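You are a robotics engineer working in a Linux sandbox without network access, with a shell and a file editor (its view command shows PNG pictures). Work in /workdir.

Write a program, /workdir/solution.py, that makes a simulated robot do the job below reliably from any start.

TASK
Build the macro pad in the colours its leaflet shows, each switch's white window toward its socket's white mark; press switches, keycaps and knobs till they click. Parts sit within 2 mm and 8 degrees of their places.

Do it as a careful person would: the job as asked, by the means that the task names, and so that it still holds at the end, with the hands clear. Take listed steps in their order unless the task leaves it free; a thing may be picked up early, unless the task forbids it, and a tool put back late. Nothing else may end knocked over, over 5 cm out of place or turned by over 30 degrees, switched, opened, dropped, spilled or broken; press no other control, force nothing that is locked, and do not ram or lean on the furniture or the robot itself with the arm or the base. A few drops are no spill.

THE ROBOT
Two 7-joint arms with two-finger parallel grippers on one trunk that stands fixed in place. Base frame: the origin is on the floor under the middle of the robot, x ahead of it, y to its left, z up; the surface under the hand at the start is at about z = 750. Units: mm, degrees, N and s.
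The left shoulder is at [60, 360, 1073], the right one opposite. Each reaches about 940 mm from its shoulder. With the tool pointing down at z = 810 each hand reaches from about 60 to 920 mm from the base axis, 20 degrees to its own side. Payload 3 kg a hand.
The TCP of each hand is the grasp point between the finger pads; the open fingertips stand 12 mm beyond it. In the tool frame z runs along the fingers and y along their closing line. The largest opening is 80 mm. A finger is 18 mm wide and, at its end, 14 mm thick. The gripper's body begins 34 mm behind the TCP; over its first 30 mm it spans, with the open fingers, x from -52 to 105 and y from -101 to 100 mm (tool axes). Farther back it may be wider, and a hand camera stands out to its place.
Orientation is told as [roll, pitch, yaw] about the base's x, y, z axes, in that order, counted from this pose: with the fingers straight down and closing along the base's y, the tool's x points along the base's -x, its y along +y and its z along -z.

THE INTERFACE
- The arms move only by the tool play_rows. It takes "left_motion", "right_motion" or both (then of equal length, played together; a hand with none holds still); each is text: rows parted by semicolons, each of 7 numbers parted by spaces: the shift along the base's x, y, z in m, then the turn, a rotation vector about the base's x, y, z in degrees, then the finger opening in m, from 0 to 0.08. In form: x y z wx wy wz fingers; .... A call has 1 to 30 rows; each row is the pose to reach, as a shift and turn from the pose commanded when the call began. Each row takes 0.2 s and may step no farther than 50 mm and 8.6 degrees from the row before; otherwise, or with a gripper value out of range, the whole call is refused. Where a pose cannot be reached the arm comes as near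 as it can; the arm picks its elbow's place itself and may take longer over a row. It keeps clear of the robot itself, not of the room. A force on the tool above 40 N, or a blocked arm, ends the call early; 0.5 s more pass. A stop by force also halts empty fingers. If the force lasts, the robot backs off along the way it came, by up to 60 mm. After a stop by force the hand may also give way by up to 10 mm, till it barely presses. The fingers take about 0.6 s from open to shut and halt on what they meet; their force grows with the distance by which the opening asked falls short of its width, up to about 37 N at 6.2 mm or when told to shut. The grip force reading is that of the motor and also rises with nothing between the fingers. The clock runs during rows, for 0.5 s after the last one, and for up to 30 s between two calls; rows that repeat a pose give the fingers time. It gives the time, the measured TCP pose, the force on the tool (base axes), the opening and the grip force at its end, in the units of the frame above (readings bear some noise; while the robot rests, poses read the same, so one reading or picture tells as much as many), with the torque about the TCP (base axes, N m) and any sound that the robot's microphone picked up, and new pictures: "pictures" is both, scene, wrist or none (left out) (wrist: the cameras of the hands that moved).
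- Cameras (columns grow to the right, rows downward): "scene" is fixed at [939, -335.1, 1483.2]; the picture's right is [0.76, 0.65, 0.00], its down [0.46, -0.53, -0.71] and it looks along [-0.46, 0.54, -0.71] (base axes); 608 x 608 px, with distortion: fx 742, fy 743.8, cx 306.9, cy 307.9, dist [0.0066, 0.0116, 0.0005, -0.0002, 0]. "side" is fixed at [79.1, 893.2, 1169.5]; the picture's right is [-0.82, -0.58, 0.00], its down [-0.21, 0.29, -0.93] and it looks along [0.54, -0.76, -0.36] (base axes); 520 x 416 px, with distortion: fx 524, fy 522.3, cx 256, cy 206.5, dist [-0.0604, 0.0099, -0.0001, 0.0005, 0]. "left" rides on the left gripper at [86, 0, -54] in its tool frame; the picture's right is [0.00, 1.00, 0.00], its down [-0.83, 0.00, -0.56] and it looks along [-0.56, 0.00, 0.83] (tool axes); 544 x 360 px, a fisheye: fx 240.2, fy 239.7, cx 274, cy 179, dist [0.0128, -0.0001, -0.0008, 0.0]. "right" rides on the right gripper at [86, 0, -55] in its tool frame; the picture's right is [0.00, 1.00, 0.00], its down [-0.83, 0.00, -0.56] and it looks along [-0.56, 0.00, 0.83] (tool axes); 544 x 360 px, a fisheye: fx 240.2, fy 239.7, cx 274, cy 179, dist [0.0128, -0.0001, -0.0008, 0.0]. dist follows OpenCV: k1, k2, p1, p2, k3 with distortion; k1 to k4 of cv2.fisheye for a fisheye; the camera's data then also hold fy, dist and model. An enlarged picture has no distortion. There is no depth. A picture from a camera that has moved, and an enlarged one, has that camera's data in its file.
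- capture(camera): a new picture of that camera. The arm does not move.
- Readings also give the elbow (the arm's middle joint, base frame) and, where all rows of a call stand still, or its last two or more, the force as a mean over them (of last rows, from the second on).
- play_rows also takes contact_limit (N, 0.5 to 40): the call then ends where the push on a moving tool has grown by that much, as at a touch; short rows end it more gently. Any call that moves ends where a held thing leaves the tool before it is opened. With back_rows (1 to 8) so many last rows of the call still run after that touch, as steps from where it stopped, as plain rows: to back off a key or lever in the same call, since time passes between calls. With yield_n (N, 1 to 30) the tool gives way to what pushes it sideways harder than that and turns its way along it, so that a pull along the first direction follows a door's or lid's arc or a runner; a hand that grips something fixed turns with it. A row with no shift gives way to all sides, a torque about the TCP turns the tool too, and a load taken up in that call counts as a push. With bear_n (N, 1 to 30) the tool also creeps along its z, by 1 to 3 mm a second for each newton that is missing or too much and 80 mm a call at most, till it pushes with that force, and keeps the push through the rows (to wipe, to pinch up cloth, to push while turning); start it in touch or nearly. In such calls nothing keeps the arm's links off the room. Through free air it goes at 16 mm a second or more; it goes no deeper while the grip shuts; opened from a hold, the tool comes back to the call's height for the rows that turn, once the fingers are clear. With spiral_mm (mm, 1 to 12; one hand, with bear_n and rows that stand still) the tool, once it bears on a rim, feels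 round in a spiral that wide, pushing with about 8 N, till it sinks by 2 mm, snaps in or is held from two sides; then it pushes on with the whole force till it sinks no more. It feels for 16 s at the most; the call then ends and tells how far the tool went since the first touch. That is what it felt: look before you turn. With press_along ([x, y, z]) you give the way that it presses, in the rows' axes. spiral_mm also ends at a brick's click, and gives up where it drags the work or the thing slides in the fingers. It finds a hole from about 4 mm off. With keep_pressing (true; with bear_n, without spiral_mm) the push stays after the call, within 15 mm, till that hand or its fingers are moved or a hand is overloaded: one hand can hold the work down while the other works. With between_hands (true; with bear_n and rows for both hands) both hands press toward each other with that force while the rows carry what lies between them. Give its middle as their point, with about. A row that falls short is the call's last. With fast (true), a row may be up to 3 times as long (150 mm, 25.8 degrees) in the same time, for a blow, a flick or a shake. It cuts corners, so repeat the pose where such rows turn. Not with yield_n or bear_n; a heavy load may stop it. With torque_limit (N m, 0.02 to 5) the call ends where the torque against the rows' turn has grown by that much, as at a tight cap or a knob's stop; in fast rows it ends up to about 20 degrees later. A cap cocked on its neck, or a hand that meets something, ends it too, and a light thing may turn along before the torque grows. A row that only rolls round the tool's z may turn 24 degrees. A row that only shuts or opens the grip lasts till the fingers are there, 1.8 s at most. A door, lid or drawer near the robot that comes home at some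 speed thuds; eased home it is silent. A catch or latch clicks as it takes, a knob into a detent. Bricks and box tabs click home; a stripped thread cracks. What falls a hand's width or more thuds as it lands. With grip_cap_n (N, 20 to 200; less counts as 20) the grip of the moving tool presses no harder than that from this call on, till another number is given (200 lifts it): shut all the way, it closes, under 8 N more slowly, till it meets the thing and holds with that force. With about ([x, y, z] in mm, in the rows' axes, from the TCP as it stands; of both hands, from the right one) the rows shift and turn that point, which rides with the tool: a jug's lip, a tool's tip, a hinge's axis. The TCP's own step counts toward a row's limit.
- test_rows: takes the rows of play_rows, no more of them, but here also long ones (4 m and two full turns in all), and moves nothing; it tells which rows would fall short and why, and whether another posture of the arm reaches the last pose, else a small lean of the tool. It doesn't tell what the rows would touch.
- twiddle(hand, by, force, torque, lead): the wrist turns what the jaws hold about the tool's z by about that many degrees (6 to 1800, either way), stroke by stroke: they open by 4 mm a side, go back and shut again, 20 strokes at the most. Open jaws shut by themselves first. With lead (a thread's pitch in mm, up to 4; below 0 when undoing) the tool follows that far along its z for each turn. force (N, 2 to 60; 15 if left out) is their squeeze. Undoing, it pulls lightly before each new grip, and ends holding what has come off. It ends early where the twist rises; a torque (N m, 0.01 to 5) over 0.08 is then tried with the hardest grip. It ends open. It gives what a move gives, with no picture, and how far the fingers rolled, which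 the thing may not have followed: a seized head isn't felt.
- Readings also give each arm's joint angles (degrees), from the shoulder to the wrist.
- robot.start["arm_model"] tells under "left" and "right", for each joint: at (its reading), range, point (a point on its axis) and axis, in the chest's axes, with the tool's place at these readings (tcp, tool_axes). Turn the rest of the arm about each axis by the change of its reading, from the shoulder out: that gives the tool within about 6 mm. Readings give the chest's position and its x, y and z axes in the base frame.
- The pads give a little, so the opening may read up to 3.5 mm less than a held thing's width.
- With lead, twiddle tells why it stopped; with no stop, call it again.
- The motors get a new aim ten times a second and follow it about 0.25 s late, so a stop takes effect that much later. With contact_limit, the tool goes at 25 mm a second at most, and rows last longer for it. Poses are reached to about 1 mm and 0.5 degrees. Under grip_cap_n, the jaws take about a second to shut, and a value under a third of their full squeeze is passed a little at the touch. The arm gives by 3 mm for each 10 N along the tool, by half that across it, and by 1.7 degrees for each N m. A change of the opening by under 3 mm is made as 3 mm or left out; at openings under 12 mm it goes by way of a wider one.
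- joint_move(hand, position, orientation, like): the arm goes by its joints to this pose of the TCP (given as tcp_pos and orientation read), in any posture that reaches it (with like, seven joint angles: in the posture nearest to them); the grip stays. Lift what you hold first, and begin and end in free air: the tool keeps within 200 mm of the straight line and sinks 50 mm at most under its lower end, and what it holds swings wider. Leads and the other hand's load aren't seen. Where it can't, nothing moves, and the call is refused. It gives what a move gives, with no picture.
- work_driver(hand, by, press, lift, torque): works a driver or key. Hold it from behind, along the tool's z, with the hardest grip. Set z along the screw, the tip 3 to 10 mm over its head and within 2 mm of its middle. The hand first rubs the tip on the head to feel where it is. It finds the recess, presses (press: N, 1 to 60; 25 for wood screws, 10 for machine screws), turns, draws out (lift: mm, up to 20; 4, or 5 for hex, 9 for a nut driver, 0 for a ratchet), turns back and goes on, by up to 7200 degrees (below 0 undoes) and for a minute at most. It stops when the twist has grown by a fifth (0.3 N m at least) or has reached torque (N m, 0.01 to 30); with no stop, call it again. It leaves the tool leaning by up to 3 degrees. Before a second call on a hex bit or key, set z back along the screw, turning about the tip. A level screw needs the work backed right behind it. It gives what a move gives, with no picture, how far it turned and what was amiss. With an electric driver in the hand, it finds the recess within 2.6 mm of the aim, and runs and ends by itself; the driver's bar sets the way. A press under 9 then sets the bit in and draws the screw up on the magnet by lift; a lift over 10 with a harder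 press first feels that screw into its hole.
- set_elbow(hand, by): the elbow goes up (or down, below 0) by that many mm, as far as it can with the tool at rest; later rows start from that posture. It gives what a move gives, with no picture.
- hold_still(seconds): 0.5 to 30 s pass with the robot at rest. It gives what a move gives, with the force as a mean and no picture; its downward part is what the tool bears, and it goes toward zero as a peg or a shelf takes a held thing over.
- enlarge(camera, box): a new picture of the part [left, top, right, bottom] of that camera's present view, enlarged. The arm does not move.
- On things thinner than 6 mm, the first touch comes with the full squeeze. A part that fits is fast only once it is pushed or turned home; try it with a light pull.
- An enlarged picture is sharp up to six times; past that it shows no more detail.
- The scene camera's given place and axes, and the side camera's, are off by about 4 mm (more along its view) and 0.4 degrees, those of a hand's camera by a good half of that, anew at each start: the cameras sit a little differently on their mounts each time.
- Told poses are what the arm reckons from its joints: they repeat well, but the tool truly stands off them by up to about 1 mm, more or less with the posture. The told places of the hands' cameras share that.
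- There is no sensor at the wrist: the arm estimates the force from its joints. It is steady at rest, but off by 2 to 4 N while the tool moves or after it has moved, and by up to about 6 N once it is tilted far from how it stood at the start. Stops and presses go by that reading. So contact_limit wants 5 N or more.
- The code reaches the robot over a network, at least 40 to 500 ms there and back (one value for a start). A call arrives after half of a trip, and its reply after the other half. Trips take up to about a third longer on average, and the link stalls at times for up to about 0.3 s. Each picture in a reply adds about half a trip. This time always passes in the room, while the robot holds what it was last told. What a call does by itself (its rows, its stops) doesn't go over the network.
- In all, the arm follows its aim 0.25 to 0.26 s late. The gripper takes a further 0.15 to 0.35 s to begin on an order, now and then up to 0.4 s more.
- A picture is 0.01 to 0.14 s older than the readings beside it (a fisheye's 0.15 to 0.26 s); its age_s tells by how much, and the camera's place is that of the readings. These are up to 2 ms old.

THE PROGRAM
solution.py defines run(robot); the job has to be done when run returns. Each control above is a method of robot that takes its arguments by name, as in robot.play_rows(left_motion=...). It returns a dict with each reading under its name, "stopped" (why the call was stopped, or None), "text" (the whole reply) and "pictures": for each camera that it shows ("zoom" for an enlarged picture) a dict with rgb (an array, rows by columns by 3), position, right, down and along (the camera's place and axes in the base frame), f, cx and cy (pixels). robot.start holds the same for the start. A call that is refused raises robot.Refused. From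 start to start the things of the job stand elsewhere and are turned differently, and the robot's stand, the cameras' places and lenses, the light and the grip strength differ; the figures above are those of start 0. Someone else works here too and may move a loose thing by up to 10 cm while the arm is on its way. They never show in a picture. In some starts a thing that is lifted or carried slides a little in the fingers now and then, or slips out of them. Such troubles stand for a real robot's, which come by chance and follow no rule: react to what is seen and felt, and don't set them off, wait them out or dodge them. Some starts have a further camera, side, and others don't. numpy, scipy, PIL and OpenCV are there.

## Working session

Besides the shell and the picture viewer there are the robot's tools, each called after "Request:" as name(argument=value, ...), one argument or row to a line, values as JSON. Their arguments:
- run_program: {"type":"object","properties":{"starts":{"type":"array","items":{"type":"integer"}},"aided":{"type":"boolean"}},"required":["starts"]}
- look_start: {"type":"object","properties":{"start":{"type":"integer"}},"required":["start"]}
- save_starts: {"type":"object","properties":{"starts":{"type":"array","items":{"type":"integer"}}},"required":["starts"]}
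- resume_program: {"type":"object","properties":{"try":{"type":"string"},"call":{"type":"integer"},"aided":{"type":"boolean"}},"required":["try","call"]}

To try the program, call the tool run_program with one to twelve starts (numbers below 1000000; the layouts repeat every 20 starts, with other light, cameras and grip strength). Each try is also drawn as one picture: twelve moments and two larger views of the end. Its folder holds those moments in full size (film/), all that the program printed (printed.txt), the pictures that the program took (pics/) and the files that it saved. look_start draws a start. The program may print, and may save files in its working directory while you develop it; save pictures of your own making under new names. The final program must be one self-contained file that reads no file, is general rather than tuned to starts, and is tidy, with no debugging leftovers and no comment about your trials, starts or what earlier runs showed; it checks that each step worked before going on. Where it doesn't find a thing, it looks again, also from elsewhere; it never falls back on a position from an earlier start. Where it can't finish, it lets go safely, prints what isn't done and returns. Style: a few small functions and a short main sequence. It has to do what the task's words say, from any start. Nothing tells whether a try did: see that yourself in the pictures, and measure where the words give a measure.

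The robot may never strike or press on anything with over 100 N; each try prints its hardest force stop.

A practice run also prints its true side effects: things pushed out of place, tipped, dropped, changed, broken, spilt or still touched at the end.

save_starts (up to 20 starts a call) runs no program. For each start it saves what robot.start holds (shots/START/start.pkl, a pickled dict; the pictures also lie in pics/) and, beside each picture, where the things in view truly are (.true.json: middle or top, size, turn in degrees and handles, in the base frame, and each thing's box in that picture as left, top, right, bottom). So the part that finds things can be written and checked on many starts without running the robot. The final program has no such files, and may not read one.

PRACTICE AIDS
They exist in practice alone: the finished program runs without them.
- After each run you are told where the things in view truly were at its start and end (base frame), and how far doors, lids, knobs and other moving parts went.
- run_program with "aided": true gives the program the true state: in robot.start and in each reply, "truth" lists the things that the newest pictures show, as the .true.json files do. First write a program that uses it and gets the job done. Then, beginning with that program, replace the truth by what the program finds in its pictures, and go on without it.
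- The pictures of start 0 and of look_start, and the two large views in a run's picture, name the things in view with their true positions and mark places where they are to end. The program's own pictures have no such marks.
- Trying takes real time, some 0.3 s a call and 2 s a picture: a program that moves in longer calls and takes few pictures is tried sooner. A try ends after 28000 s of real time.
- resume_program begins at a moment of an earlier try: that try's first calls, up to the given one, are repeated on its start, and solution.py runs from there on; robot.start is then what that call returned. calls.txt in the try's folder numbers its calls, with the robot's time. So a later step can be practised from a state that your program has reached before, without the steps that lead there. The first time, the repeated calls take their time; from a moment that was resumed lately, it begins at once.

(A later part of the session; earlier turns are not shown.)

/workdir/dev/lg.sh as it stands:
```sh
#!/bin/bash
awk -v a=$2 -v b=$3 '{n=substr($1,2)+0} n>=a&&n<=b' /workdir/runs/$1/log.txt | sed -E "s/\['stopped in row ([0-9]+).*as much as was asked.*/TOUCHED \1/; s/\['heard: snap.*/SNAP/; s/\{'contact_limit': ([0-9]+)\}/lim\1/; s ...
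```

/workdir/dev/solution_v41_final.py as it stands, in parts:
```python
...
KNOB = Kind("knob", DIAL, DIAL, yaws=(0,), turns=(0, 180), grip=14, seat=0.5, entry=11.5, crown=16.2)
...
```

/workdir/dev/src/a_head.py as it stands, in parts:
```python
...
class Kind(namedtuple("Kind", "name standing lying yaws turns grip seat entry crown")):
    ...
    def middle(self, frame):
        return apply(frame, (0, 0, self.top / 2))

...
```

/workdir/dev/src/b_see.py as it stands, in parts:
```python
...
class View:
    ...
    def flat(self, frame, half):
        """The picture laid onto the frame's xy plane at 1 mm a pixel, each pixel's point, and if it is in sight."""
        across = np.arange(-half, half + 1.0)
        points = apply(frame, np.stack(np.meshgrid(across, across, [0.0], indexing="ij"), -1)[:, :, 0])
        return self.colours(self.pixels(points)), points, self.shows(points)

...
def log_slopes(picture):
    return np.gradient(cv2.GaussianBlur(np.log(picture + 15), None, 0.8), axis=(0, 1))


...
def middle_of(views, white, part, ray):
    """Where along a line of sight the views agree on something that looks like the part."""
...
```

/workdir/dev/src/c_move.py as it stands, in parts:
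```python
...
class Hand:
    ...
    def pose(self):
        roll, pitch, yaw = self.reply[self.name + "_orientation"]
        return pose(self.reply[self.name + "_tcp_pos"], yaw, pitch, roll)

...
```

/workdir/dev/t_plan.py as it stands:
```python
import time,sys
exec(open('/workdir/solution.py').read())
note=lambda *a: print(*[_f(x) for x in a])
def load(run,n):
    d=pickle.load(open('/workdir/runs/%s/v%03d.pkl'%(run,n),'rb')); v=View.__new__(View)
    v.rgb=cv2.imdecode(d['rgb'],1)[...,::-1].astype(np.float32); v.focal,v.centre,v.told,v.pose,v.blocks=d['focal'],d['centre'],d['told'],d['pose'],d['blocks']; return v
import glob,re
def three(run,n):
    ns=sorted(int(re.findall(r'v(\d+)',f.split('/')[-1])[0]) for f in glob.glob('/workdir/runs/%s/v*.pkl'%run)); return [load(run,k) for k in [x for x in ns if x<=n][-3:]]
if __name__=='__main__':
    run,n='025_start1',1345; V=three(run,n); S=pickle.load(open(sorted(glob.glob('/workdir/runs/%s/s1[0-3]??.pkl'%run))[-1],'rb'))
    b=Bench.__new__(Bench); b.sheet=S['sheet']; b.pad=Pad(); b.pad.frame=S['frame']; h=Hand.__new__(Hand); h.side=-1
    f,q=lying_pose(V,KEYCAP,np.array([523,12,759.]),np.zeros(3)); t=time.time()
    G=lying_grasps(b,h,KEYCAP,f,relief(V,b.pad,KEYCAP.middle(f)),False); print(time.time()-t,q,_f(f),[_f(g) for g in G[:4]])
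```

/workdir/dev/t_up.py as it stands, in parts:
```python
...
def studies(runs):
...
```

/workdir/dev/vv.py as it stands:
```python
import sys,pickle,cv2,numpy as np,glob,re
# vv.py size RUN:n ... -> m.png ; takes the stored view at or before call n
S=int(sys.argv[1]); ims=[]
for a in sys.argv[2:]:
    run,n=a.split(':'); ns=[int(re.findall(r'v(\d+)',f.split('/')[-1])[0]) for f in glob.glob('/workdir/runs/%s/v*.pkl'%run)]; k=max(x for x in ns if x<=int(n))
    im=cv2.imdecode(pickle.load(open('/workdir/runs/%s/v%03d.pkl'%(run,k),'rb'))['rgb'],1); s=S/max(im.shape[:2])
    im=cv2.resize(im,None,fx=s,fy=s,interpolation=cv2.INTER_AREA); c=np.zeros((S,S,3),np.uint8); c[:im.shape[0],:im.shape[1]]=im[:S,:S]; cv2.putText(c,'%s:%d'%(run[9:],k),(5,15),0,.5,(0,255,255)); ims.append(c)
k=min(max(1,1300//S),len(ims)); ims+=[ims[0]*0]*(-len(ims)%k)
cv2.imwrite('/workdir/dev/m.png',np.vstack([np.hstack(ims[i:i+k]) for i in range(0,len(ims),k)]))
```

Request:
run_program(
  starts=[204,2,3,6,7,8,9,11],
  aided=true,
)

```text
start 204: the program ran to its end; ended at 1879 s after 945 calls; force stops 1, the hardest at 40 N; side effects: none; picture: runs/028_start204/film.png
truly, at the start (base frame, mm): macro pad case middle [533.0, 191.0, 767.0], turned -167.0 degrees; red key switch middle [621.0, 530.0, 788.0], turned -90.0 degrees; white keycap middle [569.0, 14.0, 779.0], turned -90.0 degrees; red key switch middle [569.0, 480.0, 788.0], turned -90.0 degrees; yellow keycap middle [621.0, -35.0, 779.0], turned -90.0 degrees; red key switch middle [621.0, 430.0, 788.0], turned -90.0 degrees; orange keycap middle [569.0, -84.0, 779.0], turned -90.0 degrees; red key switch middle [569.0, 380.0, 788.0], turned -90.0 degrees; pink keycap middle [621.0, 63.0, 779.0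], turned -90.0 degrees; blue key switch middle [569.0, 530.0, 788.0], turned -90.0 degrees; green keycap middle [621.0, -84.0, 779.0], turned -90.0 degrees; blue key switch middle [621.0, 480.0, 788.0], turned -90.0 degrees; teal keycap middle [569.0, 63.0, 779.0], turned -90.0 degrees; blue key switch middle [569.0, 430.0, 788.0], turned -90.0 degrees; purple keycap middle [621.0, 14.0, 779.0], turned -90.0 degrees; blue key switch middle [621.0, 380.0, 788.0], turned -90.0 degrees
truly, at the end (base frame, mm): macro pad case middle [533.0, 191.0, 767.0], turned -167.0 degrees; red key switch middle [543.0, 174.0, 774.0], turned -167.0 degrees; white keycap middle [595.0, 187.0, 784.0], turned -77.0 degrees; red key switch middle [569.0, 181.0, 774.0], turned -167.0 degrees; yellow keycap middle [569.0, 181.0, 784.0], turned -77.0 degrees; red key switch middle [595.0, 187.0, 774.0], turned -167.0 degrees; orange keycap middle [543.0, 174.0, 784.0], turned 13.0 degrees; red key switch middle [517.0, 168.0, 774.0], turned -167.0 degrees; pink keycap middle [517.0, 168.0, 784.0], turned 13.0 degrees; blue key switch middle [561.0, 216.0, 774.0], turned -167.0 degrees; green keycap middle [587.0, 222.0, 784.0], turned -77.0 degrees; blue key switch middle [587.0, 222.0, 774.0], turned -167.0 degrees; teal keycap middle [561.0, 216.0, 784.0], turned -77.0 degrees; blue key switch middle [508.0, 203.0, 774.0], turned -167.0 degrees; purple keycap middle [535.0, 210.0, 784.0], turned -77.0 degrees; blue key switch middle [535.0, 210.0, 774.0], turned -167.0 degrees
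The macro pad is built.

start 2: the program ran to its end; ended at 1761 s after 981 calls; force stops 0; side effects: none; picture: runs/028_start2/film.png
truly, at the start (base frame, mm): macro pad case middle [612.0, 36.0, 767.0], turned -1.0 degrees; red key switch middle [671.0, 380.0, 788.0], turned -90.0 degrees; white keycap middle [623.0, -132.0, 779.0], turned -90.0 degrees; red key switch middle [619.0, 330.0, 788.0], turned -90.0 degrees; yellow keycap middle [675.0, -181.0, 779.0], turned -90.0 degrees; red key switch middle [671.0, 280.0, 788.0], turned -90.0 degrees; orange keycap middle [623.0, -230.0, 779.0], turned -90.0 degrees; red key switch middle [619.0, 230.0, 788.0], turned -90.0 degrees; pink keycap middle [675.0, -83.0, 779.0], turned -90.0 degrees; blue key switch middle [619.0, 380.0, 788.0], turned -90.0 degrees; green keycap middle [675.0, -230.0, 779.0], turned -90.0 degrees; blue key switch middle [671.0, 330.0, 788.0], turned -90.0 degrees; teal keycap middle [623.0, -83.0, 779.0], turned -90.0 degrees; blue key switch middle [619.0, 280.0, 788.0], turned -90.0 degrees; purple keycap middle [675.0, -132.0, 779.0], turned -90.0 degrees; blue key switch middle [671.0, 230.0, 788.0], turned -90.0 degrees
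truly, at the end (base frame, mm): macro pad case middle [612.0, 35.0, 767.0], turned 0.0 degrees; red key switch middle [579.0, 53.0, 774.0], turned 0.0 degrees; white keycap middle [552.0, 53.0, 784.0], turned -1.0 degrees; red key switch middle [552.0, 53.0, 774.0], turned 0.0 degrees; yellow keycap middle [579.0, 53.0, 784.0], turned 0.0 degrees; red key switch middle [606.0, 53.0, 774.0], turned 0.0 degrees; orange keycap middle [606.0, 53.0, 784.0], turned 180.0 degrees; red key switch middle [633.0, 53.0, 774.0], turned 0.0 degrees; pink keycap middle [633.0, 53.0, 784.0], turned 180.0 degrees; blue key switch middle [579.0, 17.0, 774.0], turned 0.0 degrees; green keycap middle [552.0, 17.0, 784.0], turned 0.0 degrees; blue key switch middle [552.0, 17.0, 774.0], turned 0.0 degrees; teal keycap middle [579.0, 17.0, 784.0], turned -90.0 degrees; blue key switch middle [633.0, 17.0, 774.0], turned 0.0 degrees; purple keycap middle [606.0, 17.0, 784.0], turned 180.0 degrees; blue key switch middle [606.0, 17.0, 774.0], turned 0.0 degrees
The macro pad is built.

start 3: the program ran to its end; ended at 5728 s after 3110 calls; force stops 3, the hardest at 102 N; side effects: none; picture: runs/028_start3/film.png
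truly, at the start (base frame, mm): macro pad case middle [580.0, 100.0, 767.0], turned 79.0 degrees; red key switch middle [621.0, 430.0, 788.0], turned -90.0 degrees; white keycap middle [575.0, -104.0, 779.0], turned -89.0 degrees; red key switch middle [569.0, 380.0, 788.0], turned -90.0 degrees; yellow keycap middle [627.0, -153.0, 779.0], turned -89.0 degrees; red key switch middle [621.0, 330.0, 788.0], turned -90.0 degrees; orange keycap middle [576.0, -202.0, 779.0], turned -89.0 degrees; red key switch middle [569.0, 280.0, 788.0], turned -90.0 degrees; pink keycap middle [626.0, -55.0, 779.0], turned -89.0 degrees; blue key switch middle [569.0, 430.0, 788.0], turned -90.0 degrees; green keycap middle [628.0, -202.0, 779.0], turned -89.0 degrees; blue key switch middle [621.0, 380.0, 788.0], turned -90.0 degrees; teal keycap middle [574.0, -55.0, 779.0], turned -89.0 degrees; blue key switch middle [569.0, 330.0, 788.0], turned -90.0 degrees; purple keycap middle [627.0, -104.0, 779.0], turned -89.0 degrees; blue key switch middle [621.0, 280.0, 788.0], turned -90.0 degrees
truly, at the end (base frame, mm): macro pad case middle [400.0, 36.0, 773.0], turned 124.0 degrees; red key switch middle [419.0, -24.0, 775.0], turned 124.0 degrees; white keycap middle [419.0, -25.0, 785.0], turned 34.0 degrees; red key switch middle [404.0, -2.0, 777.0], turned 124.0 degrees; yellow keycap middle [367.0, 55.0, 755.0], turned -57.0 degrees; red key switch middle [389.0, 21.0, 779.0], turned 124.0 degrees; orange keycap middle [389.0, 20.0, 790.0], turned -57.0 degrees; red key switch middle [374.0, 43.0, 781.0], turned 124.0 degrees; pink keycap middle [619.0, -37.0, 755.0], turned -167.0 degrees; blue key switch middle [434.0, 18.0, 777.0], turned 124.0 degrees; green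 keycap middle [367.0, 145.0, 755.0], turned -36.0 degrees; blue key switch middle [449.0, -4.0, 775.0], turned 124.0 degrees; teal keycap middle [597.0, -74.0, 779.0], turned -94.0 degrees; blue key switch middle [404.0, 63.0, 781.0], turned 124.0 degrees; purple keycap middle [646.0, -126.0, 779.0], turned -94.0 degrees; blue key switch middle [419.0, 41.0, 779.0], turned 124.0 degrees
FAILED the pink keycap could not be fitted
FAILED the green keycap could not be fitted
The macro pad is built.

start 6: the program ran to its end; ended at 1643 s after 944 calls; force stops 3, the hardest at 40 N; side effects: none; picture: runs/028_start6/film.png
truly, at the start (base frame, mm): macro pad case middle [531.0, 139.0, 767.0], turned 163.0 degrees; red key switch middle [621.0, 430.0, 788.0], turned -90.0 degrees; white keycap middle [569.0, -86.0, 779.0], turned -90.0 degrees; red key switch middle [569.0, 380.0, 788.0], turned -90.0 degrees; yellow keycap middle [621.0, -135.0, 779.0], turned -90.0 degrees; red key switch middle [621.0, 330.0, 788.0], turned -90.0 degrees; orange keycap middle [569.0, -184.0, 779.0], turned -90.0 degrees; red key switch middle [569.0, 280.0, 788.0], turned -90.0 degrees; pink keycap middle [621.0, -37.0, 779.0], turned -90.0 degrees; blue key switch middle [569.0, 430.0, 788.0], turned -90.0 degrees; green keycap middle [621.0, -184.0, 779.0], turned -90.0 degrees; blue key switch middle [621.0, 380.0, 788.0], turned -90.0 degrees; teal keycap middle [569.0, -37.0, 779.0], turned -90.0 degrees; blue key switch middle [569.0, 330.0, 788.0], turned -90.0 degrees; purple keycap middle [621.0, -86.0, 779.0], turned -90.0 degrees; blue key switch middle [621.0, 280.0, 788.0], turned -90.0 degrees
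truly, at the end (base frame, mm): macro pad case middle [531.0, 138.0, 767.0], turned 163.0 degrees; red key switch middle [531.0, 119.0, 774.0], turned 164.0 degrees; white keycap middle [583.0, 104.0, 784.0], turned -106.0 degrees; red key switch middle [557.0, 111.0, 774.0], turned 163.0 degrees; yellow keycap middle [557.0, 111.0, 784.0], turned -16.0 degrees; red key switch middle [583.0, 104.0, 774.0], turned 163.0 degrees; orange keycap middle [531.0, 119.0, 784.0], turned -17.0 degrees; red key switch middle [506.0, 127.0, 774.0], turned 164.0 degrees; pink keycap middle [506.0, 127.0, 784.0], turned -16.0 degrees; blue key switch middle [568.0, 146.0, 774.0], turned 164.0 degrees; green keycap middle [593.0, 138.0, 784.0], turned -16.0 degrees; blue key switch middle [593.0, 138.0, 774.0], turned 163.0 degrees; teal keycap middle [568.0, 146.0, 784.0], turned -16.0 degrees; blue key switch middle [516.0, 161.0, 774.0], turned 163.0 degrees; purple keycap middle [542.0, 154.0, 784.0], turned 73.0 degrees; blue key switch middle [542.0, 154.0, 774.0], turned 164.0 degrees
The macro pad is built.

start 7: the program ran to its end; ended at 6003 s after 3060 calls; force stops 0; side effects: none; picture: runs/028_start7/film.png
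truly, at the start (base frame, mm): macro pad case middle [507.0, 134.0, 767.0], turned -37.0 degrees; red key switch middle [571.0, 430.0, 788.0], turned -90.0 degrees; white keycap middle [519.0, -86.0, 779.0], turned -90.0 degrees; red key switch middle [519.0, 380.0, 788.0], turned -90.0 degrees; yellow keycap middle [571.0, -135.0, 779.0], turned -90.0 degrees; red key switch middle [571.0, 330.0, 788.0], turned -90.0 degrees; orange keycap middle [519.0, -184.0, 779.0], turned -90.0 degrees; red key switch middle [519.0, 280.0, 788.0], turned -90.0 degrees; pink keycap middle [571.0, -37.0, 779.0], turned -90.0 degrees; blue key switch middle [519.0, 430.0, 788.0], turned -90.0 degrees; green keycap middle [571.0, -184.0, 779.0], turned -90.0 degrees; blue key switch middle [571.0, 380.0, 788.0], turned -90.0 degrees; teal keycap middle [519.0, -37.0, 779.0], turned -90.0 degrees; blue key switch middle [519.0, 330.0, 788.0], turned -90.0 degrees; purple keycap middle [571.0, -86.0, 779.0], turned -90.0 degrees; blue key switch middle [571.0, 280.0, 788.0], turned -90.0 degrees
truly, at the end (base frame, mm): macro pad case middle [509.0, 136.0, 767.0], turned -37.0 degrees; red key switch middle [537.0, 138.0, 774.0], turned -36.0 degrees; white keycap middle [472.0, 186.0, 784.0], turned -127.0 degrees; red key switch middle [472.0, 186.0, 774.0], turned -37.0 degrees; yellow keycap middle [494.0, 170.0, 784.0], turned -37.0 degrees; red key switch middle [494.0, 170.0, 774.0], turned -37.0 degrees; orange keycap middle [515.0, 154.0, 784.0], turned -37.0 degrees; red key switch middle [515.0, 154.0, 774.0], turned -37.0 degrees; pink keycap middle [606.0, 9.0, 755.0], turned -29.0 degrees; blue key switch middle [451.0, 158.0, 774.0], turned -37.0 degrees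; green keycap middle [451.0, 158.0, 784.0], turned -37.0 degrees; blue key switch middle [472.0, 141.0, 774.0], turned -37.0 degrees; teal keycap middle [472.0, 141.0, 784.0], turned -36.0 degrees; blue key switch middle [494.0, 125.0, 774.0], turned -37.0 degrees; purple keycap middle [494.0, 125.0, 784.0], turned 53.0 degrees; blue key switch middle [515.0, 109.0, 774.0], turned -37.0 degrees
FAILED the pink keycap could not be fitted
The macro pad is built.

start 8: the program ran to its end; ended at 1502 s after 846 calls; force stops 0; side effects: none; picture: runs/028_start8/film.png
truly, at the start (base frame, mm): macro pad case middle [492.0, 81.0, 767.0], turned -106.0 degrees; red key switch middle [571.0, 380.0, 788.0], turned -90.0 degrees; white keycap middle [519.0, -136.0, 779.0], turned -90.0 degrees; red key switch middle [519.0, 330.0, 788.0], turned -90.0 degrees; yellow keycap middle [571.0, -185.0, 779.0], turned -90.0 degrees; red key switch middle [571.0, 280.0, 788.0], turned -90.0 degrees; orange keycap middle [519.0, -234.0, 779.0], turned -90.0 degrees; red key switch middle [519.0, 230.0, 788.0], turned -90.0 degrees; pink keycap middle [571.0, -87.0, 779.0], turned -90.0 degrees; blue key switch middle [519.0, 380.0, 788.0], turned -90.0 degrees; green keycap middle [571.0, -234.0, 779.0], turned -90.0 degrees; blue key switch middle [571.0, 330.0, 788.0], turned -90.0 degrees; teal keycap middle [519.0, -87.0, 779.0], turned -90.0 degrees; blue key switch middle [519.0, 280.0, 788.0], turned -90.0 degrees; purple keycap middle [571.0, -136.0, 779.0], turned -90.0 degrees; blue key switch middle [571.0, 230.0, 788.0], turned -90.0 degrees
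truly, at the end (base frame, mm): macro pad case middle [493.0, 81.0, 767.0], turned -106.0 degrees; red key switch middle [520.0, 107.0, 774.0], turned -106.0 degrees; white keycap middle [527.0, 133.0, 784.0], turned -17.0 degrees; red key switch middle [527.0, 133.0, 774.0], turned -106.0 degrees; yellow keycap middle [520.0, 107.0, 784.0], turned -106.0 degrees; red key switch middle [512.0, 81.0, 774.0], turned -106.0 degrees; orange keycap middle [512.0, 81.0, 784.0], turned -16.0 degrees; red key switch middle [505.0, 55.0, 774.0], turned -106.0 degrees; pink keycap middle [505.0, 55.0, 784.0], turned -106.0 degrees; blue key switch middle [485.0, 117.0, 774.0], turned -106.0 degrees; green keycap middle [492.0, 143.0, 784.0], turned -107.0 degrees; blue key switch middle [492.0, 143.0, 774.0], turned -106.0 degrees; teal keycap middle [485.0, 117.0, 784.0], turned -106.0 degrees; blue key switch middle [470.0, 65.0, 774.0], turned -106.0 degrees; purple keycap middle [477.0, 91.0, 784.0], turned -16.0 degrees; blue key switch middle [477.0, 91.0, 774.0], turned -106.0 degrees
The macro pad is built.

start 9: the program ran to its end; ended at 1520 s after 773 calls; force stops 0; side effects: none; picture: runs/028_start9/film.png
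truly, at the start (base frame, mm): macro pad case middle [537.0, 80.0, 767.0], turned 86.0 degrees; red key switch middle [621.0, 380.0, 788.0], turned -90.0 degrees; white keycap middle [569.0, -136.0, 779.0], turned -90.0 degrees; red key switch middle [569.0, 330.0, 788.0], turned -90.0 degrees; yellow keycap middle [621.0, -185.0, 779.0], turned -90.0 degrees; red key switch middle [621.0, 280.0, 788.0], turned -90.0 degrees; orange keycap middle [569.0, -234.0, 779.0], turned -90.0 degrees; red key switch middle [569.0, 230.0, 788.0], turned -90.0 degrees; pink keycap middle [621.0, -87.0, 779.0], turned -90.0 degrees; blue key switch middle [569.0, 380.0, 788.0], turned -90.0 degrees; green keycap middle [621.0, -234.0, 779.0], turned -90.0 degrees; blue key switch middle [621.0, 330.0, 788.0], turned -90.0 degrees; teal keycap middle [569.0, -87.0, 779.0], turned -90.0 degrees; blue key switch middle [569.0, 280.0, 788.0], turned -90.0 degrees; purple keycap middle [621.0, -136.0, 779.0], turned -90.0 degrees; blue key switch middle [621.0, 230.0, 788.0], turned -90.0 degrees
truly, at the end (base frame, mm): macro pad case middle [537.0, 80.0, 767.0], turned 87.0 degrees; red key switch middle [515.0, 22.0, 774.0], turned 87.0 degrees; white keycap middle [515.0, 22.0, 784.0], turned -3.0 degrees; red key switch middle [517.0, 49.0, 774.0], turned 87.0 degrees; yellow keycap middle [517.0, 49.0, 784.0], turned -4.0 degrees; red key switch middle [519.0, 75.0, 774.0], turned 87.0 degrees; orange keycap middle [519.0, 75.0, 784.0], turned -93.0 degrees; red key switch middle [520.0, 102.0, 774.0], turned 87.0 degrees; pink keycap middle [520.0, 102.0, 784.0], turned -3.0 degrees; blue key switch middle [553.0, 46.0, 774.0], turned 87.0 degrees; green keycap middle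 [551.0, 20.0, 784.0], turned -4.0 degrees; blue key switch middle [551.0, 20.0, 774.0], turned 87.0 degrees; teal keycap middle [553.0, 46.0, 784.0], turned -93.0 degrees; blue key switch middle [556.0, 100.0, 774.0], turned 87.0 degrees; purple keycap middle [554.0, 73.0, 784.0], turned -93.0 degrees; blue key switch middle [554.0, 73.0, 774.0], turned 87.0 degrees
The macro pad is built.

start 11: the program ran to its end; ended at 1606 s after 937 calls; force stops 0; side effects: none; picture: runs/028_start11/film.png
truly, at the start (base frame, mm): macro pad case middle [500.0, 233.0, 767.0], turned 77.0 degrees; red key switch middle [571.0, 530.0, 788.0], turned -90.0 degrees; white keycap middle [519.0, 14.0, 779.0], turned -90.0 degrees; red key switch middle [519.0, 480.0, 788.0], turned -90.0 degrees; yellow keycap middle [571.0, -35.0, 779.0], turned -90.0 degrees; red key switch middle [571.0, 430.0, 788.0], turned -90.0 degrees; orange keycap middle [519.0, -84.0, 779.0], turned -90.0 degrees; red key switch middle [519.0, 380.0, 788.0], turned -90.0 degrees; pink keycap middle [571.0, 63.0, 779.0], turned -90.0 degrees; blue key switch middle [519.0, 530.0, 788.0], turned -90.0 degrees; green keycap middle [571.0, -84.0, 779.0], turned -90.0 degrees; blue key switch middle [571.0, 480.0, 788.0], turned -90.0 degrees; teal keycap middle [519.0, 63.0, 779.0], turned -90.0 degrees; blue key switch middle [519.0, 430.0, 788.0], turned -90.0 degrees; purple keycap middle [571.0, 14.0, 779.0], turned -90.0 degrees; blue key switch middle [571.0, 380.0, 788.0], turned -90.0 degrees
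truly, at the end (base frame, mm): macro pad case middle [497.0, 234.0, 767.0], turned 76.0 degrees; red key switch middle [472.0, 206.0, 774.0], turned 76.0 degrees; white keycap middle [465.0, 180.0, 784.0], turned 166.0 degrees; red key switch middle [478.0, 232.0, 774.0], turned 76.0 degrees; yellow keycap middle [472.0, 206.0, 784.0], turned 166.0 degrees; red key switch middle [484.0, 259.0, 774.0], turned 76.0 degrees; orange keycap middle [478.0, 232.0, 784.0], turned -104.0 degrees; red key switch middle [465.0, 180.0, 774.0], turned 76.0 degrees; pink keycap middle [484.0, 259.0, 784.0], turned 166.0 degrees; blue key switch middle [507.0, 198.0, 774.0], turned 76.0 degrees; green keycap middle [500.0, 171.0, 784.0], turned 166.0 degrees; blue key switch middle [500.0, 171.0, 774.0], turned 76.0 degrees; teal keycap middle [507.0, 198.0, 784.0], turned 166.0 degrees; blue key switch middle [519.0, 250.0, 774.0], turned 76.0 degrees; purple keycap middle [513.0, 224.0, 784.0], turned 167.0 degrees; blue key switch middle [513.0, 224.0, 774.0], turned 77.0 degrees
FAILED the silver knob could not be fitted
The macro pad is built.
```

```bash
cd /workdir/dev; cat > epi.py <<'EOF'
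import sys,re,glob,subprocess
# epi.py RUN width : one line per lost part; prints the hard ones
tot=ok=0
for d in sorted(glob.glob('/workdir/runs/%s_start*'%sys.argv[1]),key=lambda d:int(d.split('start')[1])):
    name=d.split('/')[-1]; eps=[]; last=None
    for l in open(d+'/log.txt'):
        w=l.split()
        if w[1]=='=====':
            key=l.split(None,2)[2]
            if key!=last: eps.append(dict(n=w[0],name=w[2]+w[3][:2],rounds=0,B=0,M=0,T=0,lost=0,fail=0,stop=[],end=0))
            last=key; eps[-1]['rounds']+=1
        elif eps:
            e=eps[-1]; e['end']=w[0]
            for k,t in (('B','BLOCKED'),('M','MISSED'),('T','TURN'),('lost','LOSE'),('lost','DROP'),('fail','FAILED')): e[k]+=w[1]==t
            if w[1]=='.' and 'stopped' in l and 'as much as was asked' not in l: e['stop'].append(w[0]+':'+''.join(re.findall(r'(\d+) N',l)[:1]))
    E=[e for e in eps if e['rounds']>1 or e['lost'] or e['fail']]; tot+=len(E); ok+=sum(not e['fail'] for e in E)
    print(name[9:],len(E),'lost:',' | '.join('%s-%s %s r%d B%d M%d T%d %s%s'%(e['n'],e['end'][1:],e['name'],e['rounds'],e['B'],e['M'],e['T'],' '.join(e['stop']),' FAIL'*e['fail']) for e in eps if e['fail'] or e['rounds']>5 or e['B']>1 or e['M'] or e['stop'])[:int(sys.argv[2])])
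print(ok,'of',tot)
EOF
python epi.py 028 600
```

```text
2 10 lost: #634-748 greenke r4 B1 M0 T1 #710:
3 3 lost: #60-355 redsw r10 B8 M3 T4 #187:102 #188:40 | #610-2683 pinkke r10 B225 M7 T2  FAIL | #2683-3110 greenke r10 B0 M0 T1 #3059:40 FAIL
6 6 lost: #89-122 redsw r1 B0 M0 T0 #117:40 | #668-882 blackke r7 B0 M0 T5 #710:40 #766:40
7 8 lost: #498-2826 pinkke r10 B306 M9 T0  FAIL
8 7 lost: 
9 9 lost: 
11 6 lost: #673-937 silverkn r10 B2 M0 T9 #713: #741: FAIL
204 7 lost: #33-64 redsw r1 B0 M0 T0 #58:40 | #480-532 orangeke r2 B0 M0 T0 #497: | #609-810 tealke r7 B2 M0 T5 #653:
52 of 56
```

```bash
cd /workdir/dev && python rec.py 028_start3 60 360 300; ./lg.sh 028_start3 178 190 230 | grep -v option
```

```text
#78 = redsw sn31 #90 L83(477,229,758)t89 Tt90 TURN p0>52 
#102 = redsw sn37 #117 L77(366,55,760)t35 Tt38 M0.0 
#125 = redsw sn30/24/10 #140 L65(455,42,757)t34 Tt146 TURN p0>33 
#151 = redsw sn17 #166 L70(367,53,758)t2 Tt180 f66 t1.7 !#187 stopped in row 5 (left hand) !#188 stopped in row 1 (left hand) SITS-0.1,51 
#194 = redsw sn32/24 #209 L59(554,72,777)t36 Tt0t133 B8.9 B9.1 B5.3 M0.0 
#226 = redsw sn36/12/11 #241 L64(557,71,777)t77 Tt0t78 B9.1 M0.0 
#248 = redsw sn31/14/10 #263 L60(557,70,773)t100 Tt0t92 B12.7 B12.7 B12.7 B2.5 TURN p0>52 
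#292 = redsw sn38 #307 L74(369,56,757)t90 Tt90 TURN p-33>52 
#320 = redsw sn40 #335 L87(366,56,761)t0 Tt0 f89 t1.2 CLICK 
#355 = redsw st3
#178 track [579.59 100.95 772.26|r0.0 p0.0 y79.1] 0.91
#179. l [555.2 73.2 796.7|r-0.1 p0.1 y-100.8] err [-0.58  0.62  0.1 ] gap 14.6 F [0.9, 0.1, 0.7] lim10 
#180 in hand [-0.06 -0.19 -0.11|r0.0 p-0.0 y0.0] 0.53 14.6
#181. l [556.4 72.4 796.5|r-0.1 p0.1 y-100.8] err [ 0.03  0.44 -0.1 ] gap 14.6 F [0.8, 0.4, 0.8]  
#182. l [555.6 72.2 796.6|r-0.1 p0.1 y-100.8] err [-0.15  0.06 -0.2 ] gap 14.6 F [1.1, 0.2, 0.2]  
#183. l [555.4 72.3 784.3|r-0.1 p0.1 y-100.8] err [-0.35  0.16  4.5 ] gap 14.6 F [1.1, -0.8, 0.0] lim7 TOUCHED 10
#183 TOUCH switch 1.7 [0.35 -0.32 1.7|r-0.1 p0.1 y0.1] 14.6
#184. l [555.5 72.3 784.3|r-0.1 p0.1 y-100.8] err [0.1 0.  0. ] gap 19.7 F [1.1, -1.0, -0.1]  
#185. l [555.7 71.9 802.2|r-0.1 p0.1 y-100.8] err [ 0.04 -0.06 -0.36] gap 19.7 F [1.1, 0.8, -0.1]  
#186. l [555.8 71.9 802.1|r-0.1 p0.1 y-100.8] err [ 0.14 -0.06 -0.46] gap 0.0 F [1.1, 0.7, 0.0]  
#187. l [557.4 71.9 799.8|r-0.1 p0.1 y-100.7] err [ 1.74 -0.06 18.77] gap 9.8 F [3.0, 0.4, 4.7] lim14 ['stopped in row 5 (left hand): the force on the tool passed its limit at 102 N (the readings are from after the']
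#187 PRESS switch 14 False 5.24
#188. l [556.2 72.3 799.0|r-0.2 p0.2 y-100.8] err [-1.2  0.4 -0.8] gap 0.0 F [1.6, 0.4, -0.2] {'bear_n': 22} ['stopped in row 1 (left hand): the force on the tool passed its limit at 40 N (the readings are from after the ']
#188 PRESS switch 22 False 4.44
#189. l [558.1 70.5 798.1|r0.2 p0.2 y-100.9] err [ 1.9 -1.8 -0.9] gap 0.5 F [-4.2, 1.9, 25.8] {'bear_n': 27} 
#189 PRESS switch 27 False 3.54
#190. l [558.9 68.8 798.3|r0.4 p0.1 y-101.0] err [ 0.8 -1.7  0.2] gap 0.5 F [-3.5, -1.7, 30.7] {'bear_n': 30} 
#190 PRESS switch 30 False 3.74
```

```bash
cd /workdir/dev && ./lg.sh 028_start3 117 124 200 | head -14; python vv.py 320 028_start3:113 028_start3:162 028_start3:164 028_start3:168 028_start3:205 028_start3:237 028_start3:640 028_start7:530; python rec.py 028_start3 610 900 330 | head -8;  python rec.py 028_start7 498 800 330 | head -5; python rec.py 028_start11 673 937 200
```

```text
#117 LYING [366.49 55.96 760.51|r0.0 p0.0 y0.0] 0.77 tilt 35.2
#117 TRUTH [('red key swit', [367.0, 54.0, 758.0], 38, -145.0)]
#117 plans [((0, np.float64(-8.041790759569846), 0), 6), ((0, 0, 0), 6), ((0, 0, 3), 12), ((0, 0, -3), 12), ((15, 0, 0), 18), ((15, np.float64(-7.90920443126171), 0), 18)]
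#118. l [365.8 56.5 823.5|r-0.3 p-7.9 y-55.1] err [-0.05 -0.38 -0.5 ] gap 21.6 F [0.6, 1.0, 0.7]  
#119. l [365.8 56.4 823.6|r-0.3 p-7.9 y-55.1] err [-0.05 -0.48 -0.4 ] gap 21.6 F [0.6, 1.0, 0.8] lim10 
#120. l [365.4 57.2 824.4|r-0.3 p-7.9 y-55.1] err [-0.5  -0.15  0.  ] gap 21.6 F [0.8, 0.4, 1.0]  
#121. l [366.4 56.9 824.0|r-0.3 p-7.9 y-55.1] err [ 0.06 -0.13  0.  ] gap 21.6 F [1.2, 0.5, 0.9]  
#122. l [366.5 56.8 768.1|r-0.3 p-7.9 y-55.1] err [ 0.16 -0.23 -0.33] gap 21.6 F [0.6, 1.1, 0.3] lim7 
#123. l [366.5 56.9 768.2|r-0.3 p-7.9 y-55.1] err [ 0.16 -0.13  0.1 ] gap 21.6 F [0.6, 1.1, 0.4]  
#124. l [366.5 56.9 768.1|r-0.3 p-7.9 y-55.1] err [ 0.16 -0.13  0.  ] gap 0.0 F [0.6, 1.1, 0.3]  
#124 MISSED 0.0 16.04

#626 = pinkke sn66/43 #639 L81(604,0,756)t178 T M0.0 
#649 = pinkke sn36/23/19/18 #666 L70(610,-16,756)t178 T B27.7 B27.9 B28.0 B27.7 B20.8 B28.0 B21.1 B20.9 #712 L50(515,53,788)t37 T REFUSEDFFF #718 L31(580,37,797)t28 T #724 L50(575,78,791)t40 T REFUSEDFFF st4 st6 st6 st3 sn67/37/30/30 #752 L76(610,-16,756)t177 T B27.8 B27.8 B27.8 B27.7 B27.8 B27.8 B20.8 B27.8 #799 L68(555,129,769
#814 = pinkke sn61/22/19/18 #832 L67(610,-16,757)t178 T B26.8 B26.8 B26.8 B26.8 B19.9 B26.7 B19.9 B26.8 #883 L59(533,50,764)t77 T REFUSEDFTF #889 L37(587,35,781)t22 T #895 L41(591,64,786)t78 T st6

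#517 = pinkke sn66/47 #531 L87(605,9,757)t178 Tt180 B27.3 B27.1 B27.2 B27.3 B27.0 B27.2 B27.2 B27.1 #580 L76(605,9,755)t178 Tt180 B29.0 B29.0 B29.1 B29.0 B29.1 B29.2 B29.0 B29.2 st6 st6 st6 st6 sn59/55/28/26 #653 L77(605,9,755)t178 Tt180 B29.3 B29.2 B29.4 B29.3 B29.2 B29.3 B29.5 B29.5 #701 L66(605,9,757)t170 Tt180 B27.5 B27.5 B2
#752 = pinkke sn59/44/15 #769 L90(605,9,757)t178 Tt180 B27.7 B27.7 B27.7 B27.7 B27.7 B27.8

#690 = silverkn sn56/52 #702 L70(603,176,758)t179 T TURN p0>-33 !#713 stopped in row 5 (left hand) 
#714 = silverkn sn79/63/15 #729 L60(381,31,757)t171 T B18.0 B6.9 TURN p52>-33 !#741 stopped in row 3 (left hand) 
#745 = silverkn sn76/60 #760 L62(414,-2,757)t175 T TURN p0>52 
#772 = silverkn sn93/68 #787 L61(359,65,757)t177 T TURN p52>-33 
#797 = silverkn sn83/58/32 #812 L52(372,41,757)t79 T TURN p-30>49 
#825 = silverkn sn76/74/45 #840 L53(367,51,761)t103 T TURN p-33>52 
#852 = silverkn sn76/47/43 #867 L49(371,46,757)t8 T TURN p5>13 
#880 = silverkn sn83/82/56 #895 L54(377,55,757)t99 T TURN p52>-33 
#907 = silverkn sn77/61/45 #922 L51(371,48,760)t90 T TURN p52>-33 FAILED
```

View /workdir/dev/m.png

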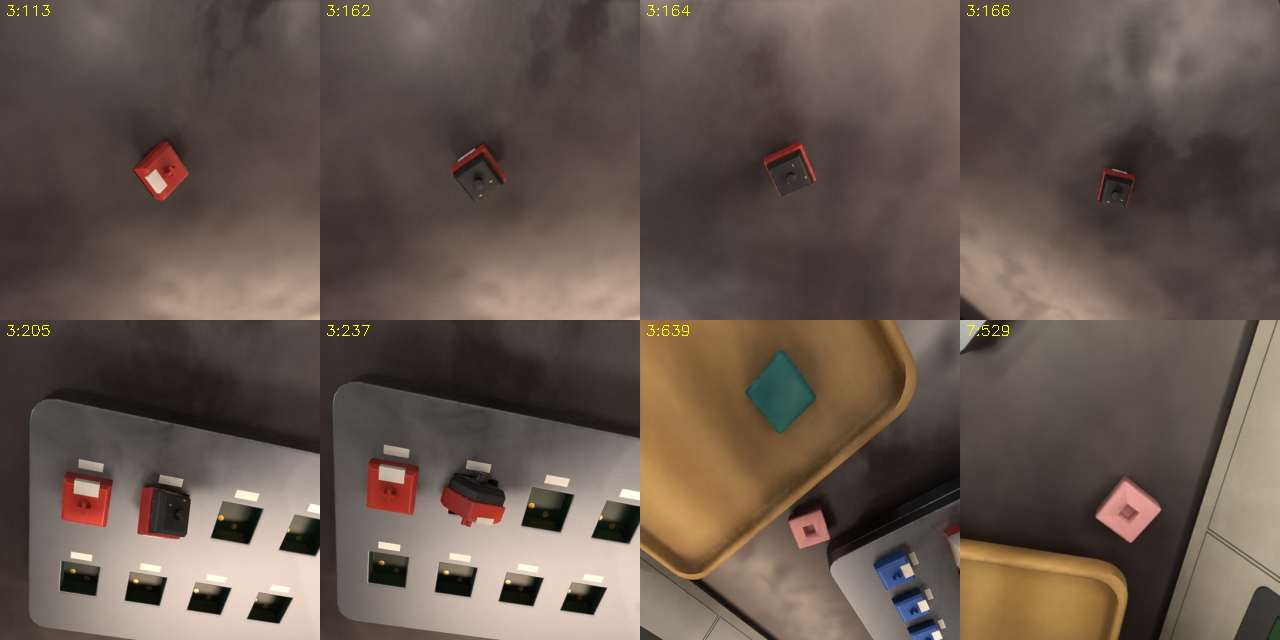

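```bash
cd /workdir/dev && ./lg.sh 028_start11 702 713 250 | tail -9; ./lg.sh 028_start11 737 744 250 | tail -7; ./lg.sh 028_start3 640 648 170 | tail -9; python - <<'EOF'
import cv2,numpy as np
ims=[]
for n in (702,729,760,787,812,840,867,895,922):
    im=cv2.imread('/workdir/runs/028_start11/o%03d_lying.jpg'%n); h,w=im.shape[:2]; c=im[h//2-110:h//2+110,w//2-110:w//2+110].copy(); cv2.putText(c,str(n),(5,15),0,.5,(0,255,255)); ims.append(cv2.resize(c,(256,256)))
ims.append(ims[0]*0); cv2.imwrite('m.png',np.vstack([np.hstack(ims[:5]),np.hstack(ims[5:])]))
EOF
```

```text
#706. l [594.6 177.5 823.7|r0.0 p0.2 y-2.0] err [ 0.07  0.26 -0.3 ] gap 28.3 F [1.6, -1.9, -1.2] lim10 
#707. l [594.6 177.5 766.1|r0.0 p0.2 y-2.0] err [ 0.07  0.26 -0.38] gap 28.3 F [1.5, -0.6, 0.1] lim7 
#708. l [594.5 177.4 766.2|r0.0 p0.2 y-2.0] err [-0.03  0.16 -0.2 ] gap 28.3 F [1.7, -0.6, 0.2]  
#709. l [594.5 177.4 766.2|r0.0 p0.2 y-2.0] err [-0.03  0.16 -0.2 ] gap 20.7 F [1.5, -0.6, 0.2]  
#709 TURN [594.53 177.24 766.18|r0.0 p0.0 y-2.0] -33.0
#710. l [594.7 177.0 823.3|r-0.0 p0.3 y-2.0] err [ 0.17 -0.24 -0.7 ] gap 20.7 F [3.2, -1.3, -1.3]  
#711. l [369.9 49.9 823.9|r-0.3 p-32.9 y-54.9] err [-0.1 -0.1 -0.1] gap 20.9 F [3.6, -0.5, -1.3]  
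#712. l [370.6 50.1 780.9|r-0.2 p-32.9 y-54.9] err [ 0.6  0.1 -0.1] gap 20.9 F [1.4, -0.8, 0.4] lim10 
#713. l [370.3 49.6 773.8|r-0.3 p-32.9 y-54.9] err [ 0.3 -0.4 14.7] gap 0.0 F [1.3, 0.4, 1.1] lim7 ['stopped in row 5 (left hand): the held thing left the tool; the commanded pose is now the measured one']
#739. l [387.5 31.3 774.8|r-0.1 p51.8 y1.8] err [0.2 0.  0.1] gap 28.3 F [6.1, -0.2, -0.4]  
#740. l [387.4 31.3 774.8|r-0.1 p51.9 y1.8] err [0.1 0.  0.1] gap 20.7 F [5.9, -0.2, -0.4]  
#740 TURN [387.74 31.84 766.8|r-0.0 p52.0 y2.0] -33.0
#741. l [387.1 31.8 824.1|r-0.1 p51.8 y1.8] err [-0.2  0.5  0.1] gap 0.0 F [4.6, -0.2, -1.5]  ['stopped in row 3 (left hand): the held thing left the tool; the commanded pose is now the measured one']
#742. l [370.3 49.9 824.2|r-0.3 p-32.9 y-54.9] err [ 0.3 -0.1  0.2] gap 0.0 F [3.7, -0.1, -0.6]  
#743. l [370.3 49.9 780.8|r-0.3 p-32.9 y-54.9] err [ 0.3 -0.1 -0.2] gap 0.0 F [3.3, -0.5, 1.1] lim10 
#744. l [369.2 50.4 765.2|r-0.3 p-32.9 y-54.9] err [-0.8  0.4  6. ] gap 0.0 F [1.1, -0.3, 1.5] lim7 TOUCHED 11
#641 plans [((45, 0, 9), 91), ((45, 0, 6), 96), ((15, 0, 0), 101), ((15, 0, -3), 104), ((45, 0, 11), 105), ((45, 0, 3), 106)]
#642. l [601.1 7.8 824.2|r-0.2 p0.2 y-65.1] err [ 0.54 -0.51  0.2 ] gap 30.5 F [0.7, 1.3, -1.1]  
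#643. l [601.1 7.8 824.4|r-0.2 p0.2 y-65.1] err [ 0.54 -0.51  0.4 ] gap 30.5 F [0.7, 1.3, -1.2] lim10 
#644. l [601.1 7.8 824.4|r-0.2 p0.2 y-65.1] err [ 1.08 -1.03  0.8 ] gap 30.5 F [0.7, 1.3, -1.1]  
#645. l [600.7 8.8 824.3|r-0.2 p0.2 y-65.1] err [ 1.22 -0.54  1.1 ] gap 30.5 F [1.1, 0.9, -1.2]  
#646. l [600.0 8.9 764.7|r-0.2 p0.2 y-65.1] err [ 0.52 -0.44  0.79] gap 30.5 F [1.3, 1.0, 0.6] lim7 
#647. l [600.0 9.0 764.7|r-0.2 p0.2 y-65.1] err [ 0.52 -0.34  1.1 ] gap 30.5 F [1.3, 1.1, 0.6]  
#648. l [600.2 8.1 764.9|r-0.2 p0.1 y-65.1] err [ 0.72 -1.24  1.3 ] gap 0.0 F [2.4, -2.0, 0.7]  
#648 MISSED 0.0 24.59
```

View /workdir/dev/m.png

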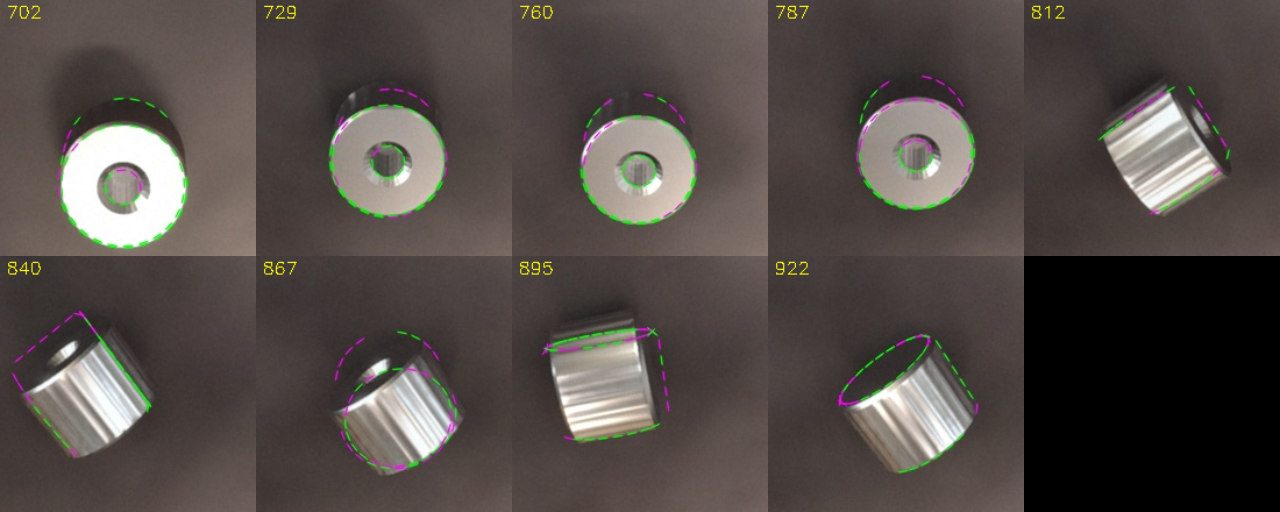

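```bash
cd /workdir/dev && ./lg.sh 028_start11 729 738 150 | grep -E "plans|lim7|BLOCK" | cut -c1-200; cat > t_knob.py <<'EOF'
from t_up import *
def grain(views, middle):
    t=0; e=0
    for v in views:
        down,right=log_slopes(v.flat(pose(middle+(0,0,8)),7)[0]); t+=((down+1j*right)**2).sum(); e+=(down**2+right**2).sum()
    return np.degrees(np.angle(t))/2+90, abs(t)/e
if __name__=='__main__':
  ims=[]
  for run,n,Y,part,q,t in studies(sys.argv[1:]):
    if part.kind is not KNOB or q<.4: continue
    V=three(run,n); m=middle_of(V,Y['white'],part,Y['ray']); a,c=grain(V,m); f=Y['found']
    print(run[4:],n,part.colour,'q%.2f tilt %d axis %d | grain %d %.2f'%(q,np.degrees(np.arccos(min(f[2,2],1))),np.degrees(np.arctan2(f[1,2],f[0,2]))%180,a%180,c),(KNOB.middle(f)).round(),m.round())
EOF
python t_knob.py 027 028
```

```text
#729 plans [((0, np.float64(-33.0), 0), 37), ((0, np.float64(52.0), 0), 38), ((15, np.float64(-33.0), 0), 38), ((165, np.float64(52.0), 0), 39), ((30,
#733. l [386.0 32.1 784.8|r0.1 p-33.0 y-177.9] err [ 0.21  0.33 17.8 ] gap 28.3 F [2.2, -0.3, -1.6] lim7 TOUCHED 16
#733 BLOCKED 18.0 [0.21 0.33]
#738. l [387.3 31.3 773.7|r-0.2 p51.6 y1.8] err [-0.44 -0.54  7.3 ] gap 28.3 F [5.7, -0.6, 0.4] lim7 TOUCHED 20
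#738 BLOCKED 6.9 [-0.44 -0.54]
start10 939 silver q0.70 tilt 0 axis 146 | grain 2 0.33 [ 568. -224.  782.] [ 568. -222.  787.]
start5 761 gold q0.67 tilt 0 axis 138 | grain 79 0.19 [619. -15. 783.] [620. -14. 787.]
start11 598 gold q0.56 tilt 83 axis 66 | grain 45 0.32 [498. 244. 788.] [496. 243. 791.]
start11 625 gold q0.57 tilt 92 axis 32 | grain 71 0.03 [371.  44. 762.] [373.  42. 763.]
start11 651 gold q0.53 tilt 3 axis 11 | grain 166 0.08 [366.  57. 758.] [366.  56. 763.]
start11 702 silver q0.70 tilt 179 axis 63 | grain 7 0.11 [604. 177. 758.] [603. 176. 767.]
start11 729 silver q0.60 tilt 171 axis 3 | grain 153 0.17 [381.  32. 757.] [380.  31. 763.]
start11 760 silver q0.62 tilt 175 axis 148 | grain 173 0.14 [414.  -2. 757.] [414.  -3. 763.]
start11 787 silver q0.61 tilt 177 axis 158 | grain 0 0.13 [360.  66. 758.] [360.  65. 763.]
start11 812 silver q0.52 tilt 79 axis 33 | grain 36 0.03 [372.  42. 758.] [371.  42. 763.]
start11 840 silver q0.53 tilt 103 axis 124 | grain 145 0.19 [368.  52. 762.] [367.  55. 767.]
start11 867 silver q0.49 tilt 8 axis 60 | grain 45 0.07 [371.  47. 758.] [371.  47. 767.]
start11 895 silver q0.54 tilt 99 axis 8 | grain 66 0.12 [377.  55. 758.] [375.  55. 767.]
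start11 922 silver q0.51 tilt 90 axis 33 | grain 40 0.10 [371.  49. 761.] [371.  48. 767.]
start2 906 gold q0.66 tilt 0 axis 28 | grain 35 0.38 [ 627. -238.  782.] [ 627. -239.  787.]
start2 955 silver q0.67 tilt 0 axis 173 | grain 155 0.08 [ 672. -154.  782.] [ 672. -153.  787.]
start204 921 silver q0.65 tilt 1 axis 168 | grain 94 0.18 [573. -25. 782.] [575. -26. 787.]
start7 3036 silver q0.67 tilt 1 axis 0 | grain 131 0.36 [542.  83. 782.] [543.  83. 787.]
start8 820 silver q0.54 tilt 2 axis 178 | grain 141 0.56 [473. -16. 758.] [472. -16. 763.]
start9 683 gold q0.89 tilt 70 axis 42 | grain 29 0.23 [534.  59. 792.] [530.  58. 795.]
start9 714 gold q0.66 tilt 0 axis 164 | grain 128 0.26 [365.  59. 758.] [364.  58. 763.]
```

```bash
cd /workdir/dev && cat > t_knob.py <<'EOF'
from t_up import *
def grain(views, middle):
    patch = pose(middle) @ np.diag([0.3, 0.3, 1, 1])
    slopes = np.array([down + 1j * right for down, right in (log_slopes(view.flat(patch, 12)[0]) for view in views)])
    turn = (slopes ** 2).mean()
    return np.degrees(np.angle(turn)) / 2 + 90, abs(turn) / (abs(slopes) ** 2).mean(), abs(turn)**.5
if __name__=='__main__':
  ims=[]
  for run,n,Y,part,q,t in studies(sys.argv[1:]):
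    if part.kind is not KNOB or q<.4: continue
    V=three(run,n); m=middle_of(V,Y['white'],part,Y['ray']); a,c,s=grain(V,m); f=Y['found']
    print(run[9:],n,part.colour[0],'q%.2f tilt %d axis %d | grain %d %.2f %.3f'%(q,np.degrees(np.arccos(min(f[2,2],1))),np.degrees(np.arctan2(f[1,2],f[0,2]))%180,a%180,c,s))
    if n in (598,625,812,840,867,895,922,683,820): ims.append(np.vstack([np.uint8(np.clip(v.flat(pose(m)@np.diag([.3,.3,1,1]),65)[0],0,255))[...,::-1] for v in V]))
  cv2.imwrite('m.png',np.hstack(ims))
EOF
python t_knob.py 027 028
```

```text
10 939 s q0.70 tilt 0 axis 146 | grain 177 0.51 0.008
5 761 g q0.67 tilt 0 axis 138 | grain 133 0.16 0.004
11 598 g q0.56 tilt 83 axis 66 | grain 161 0.61 0.017
11 625 g q0.57 tilt 92 axis 32 | grain 36 0.71 0.069
11 651 g q0.53 tilt 3 axis 11 | grain 113 0.08 0.002
11 702 s q0.70 tilt 179 axis 63 | grain 142 0.09 0.028
11 729 s q0.60 tilt 171 axis 3 | grain 37 0.10 0.031
11 760 s q0.62 tilt 175 axis 148 | grain 84 0.07 0.023
11 787 s q0.61 tilt 177 axis 158 | grain 134 0.11 0.022
11 812 s q0.52 tilt 79 axis 33 | grain 124 0.94 0.059
11 840 s q0.53 tilt 103 axis 124 | grain 34 0.90 0.055
11 867 s q0.49 tilt 8 axis 60 | grain 34 0.93 0.066
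11 895 s q0.54 tilt 99 axis 8 | grain 101 0.96 0.059
11 922 s q0.51 tilt 90 axis 33 | grain 35 0.94 0.071
2 906 g q0.66 tilt 0 axis 28 | grain 165 0.21 0.006
2 955 s q0.67 tilt 0 axis 173 | grain 104 0.51 0.010
204 921 s q0.65 tilt 1 axis 168 | grain 18 0.26 0.004
7 3036 s q0.67 tilt 1 axis 0 | grain 128 0.52 0.008
8 820 s q0.54 tilt 2 axis 178 | grain 118 0.41 0.006
9 683 g q0.89 tilt 70 axis 42 | grain 41 0.95 0.132
9 714 g q0.66 tilt 0 axis 164 | grain 119 0.22 0.007
```

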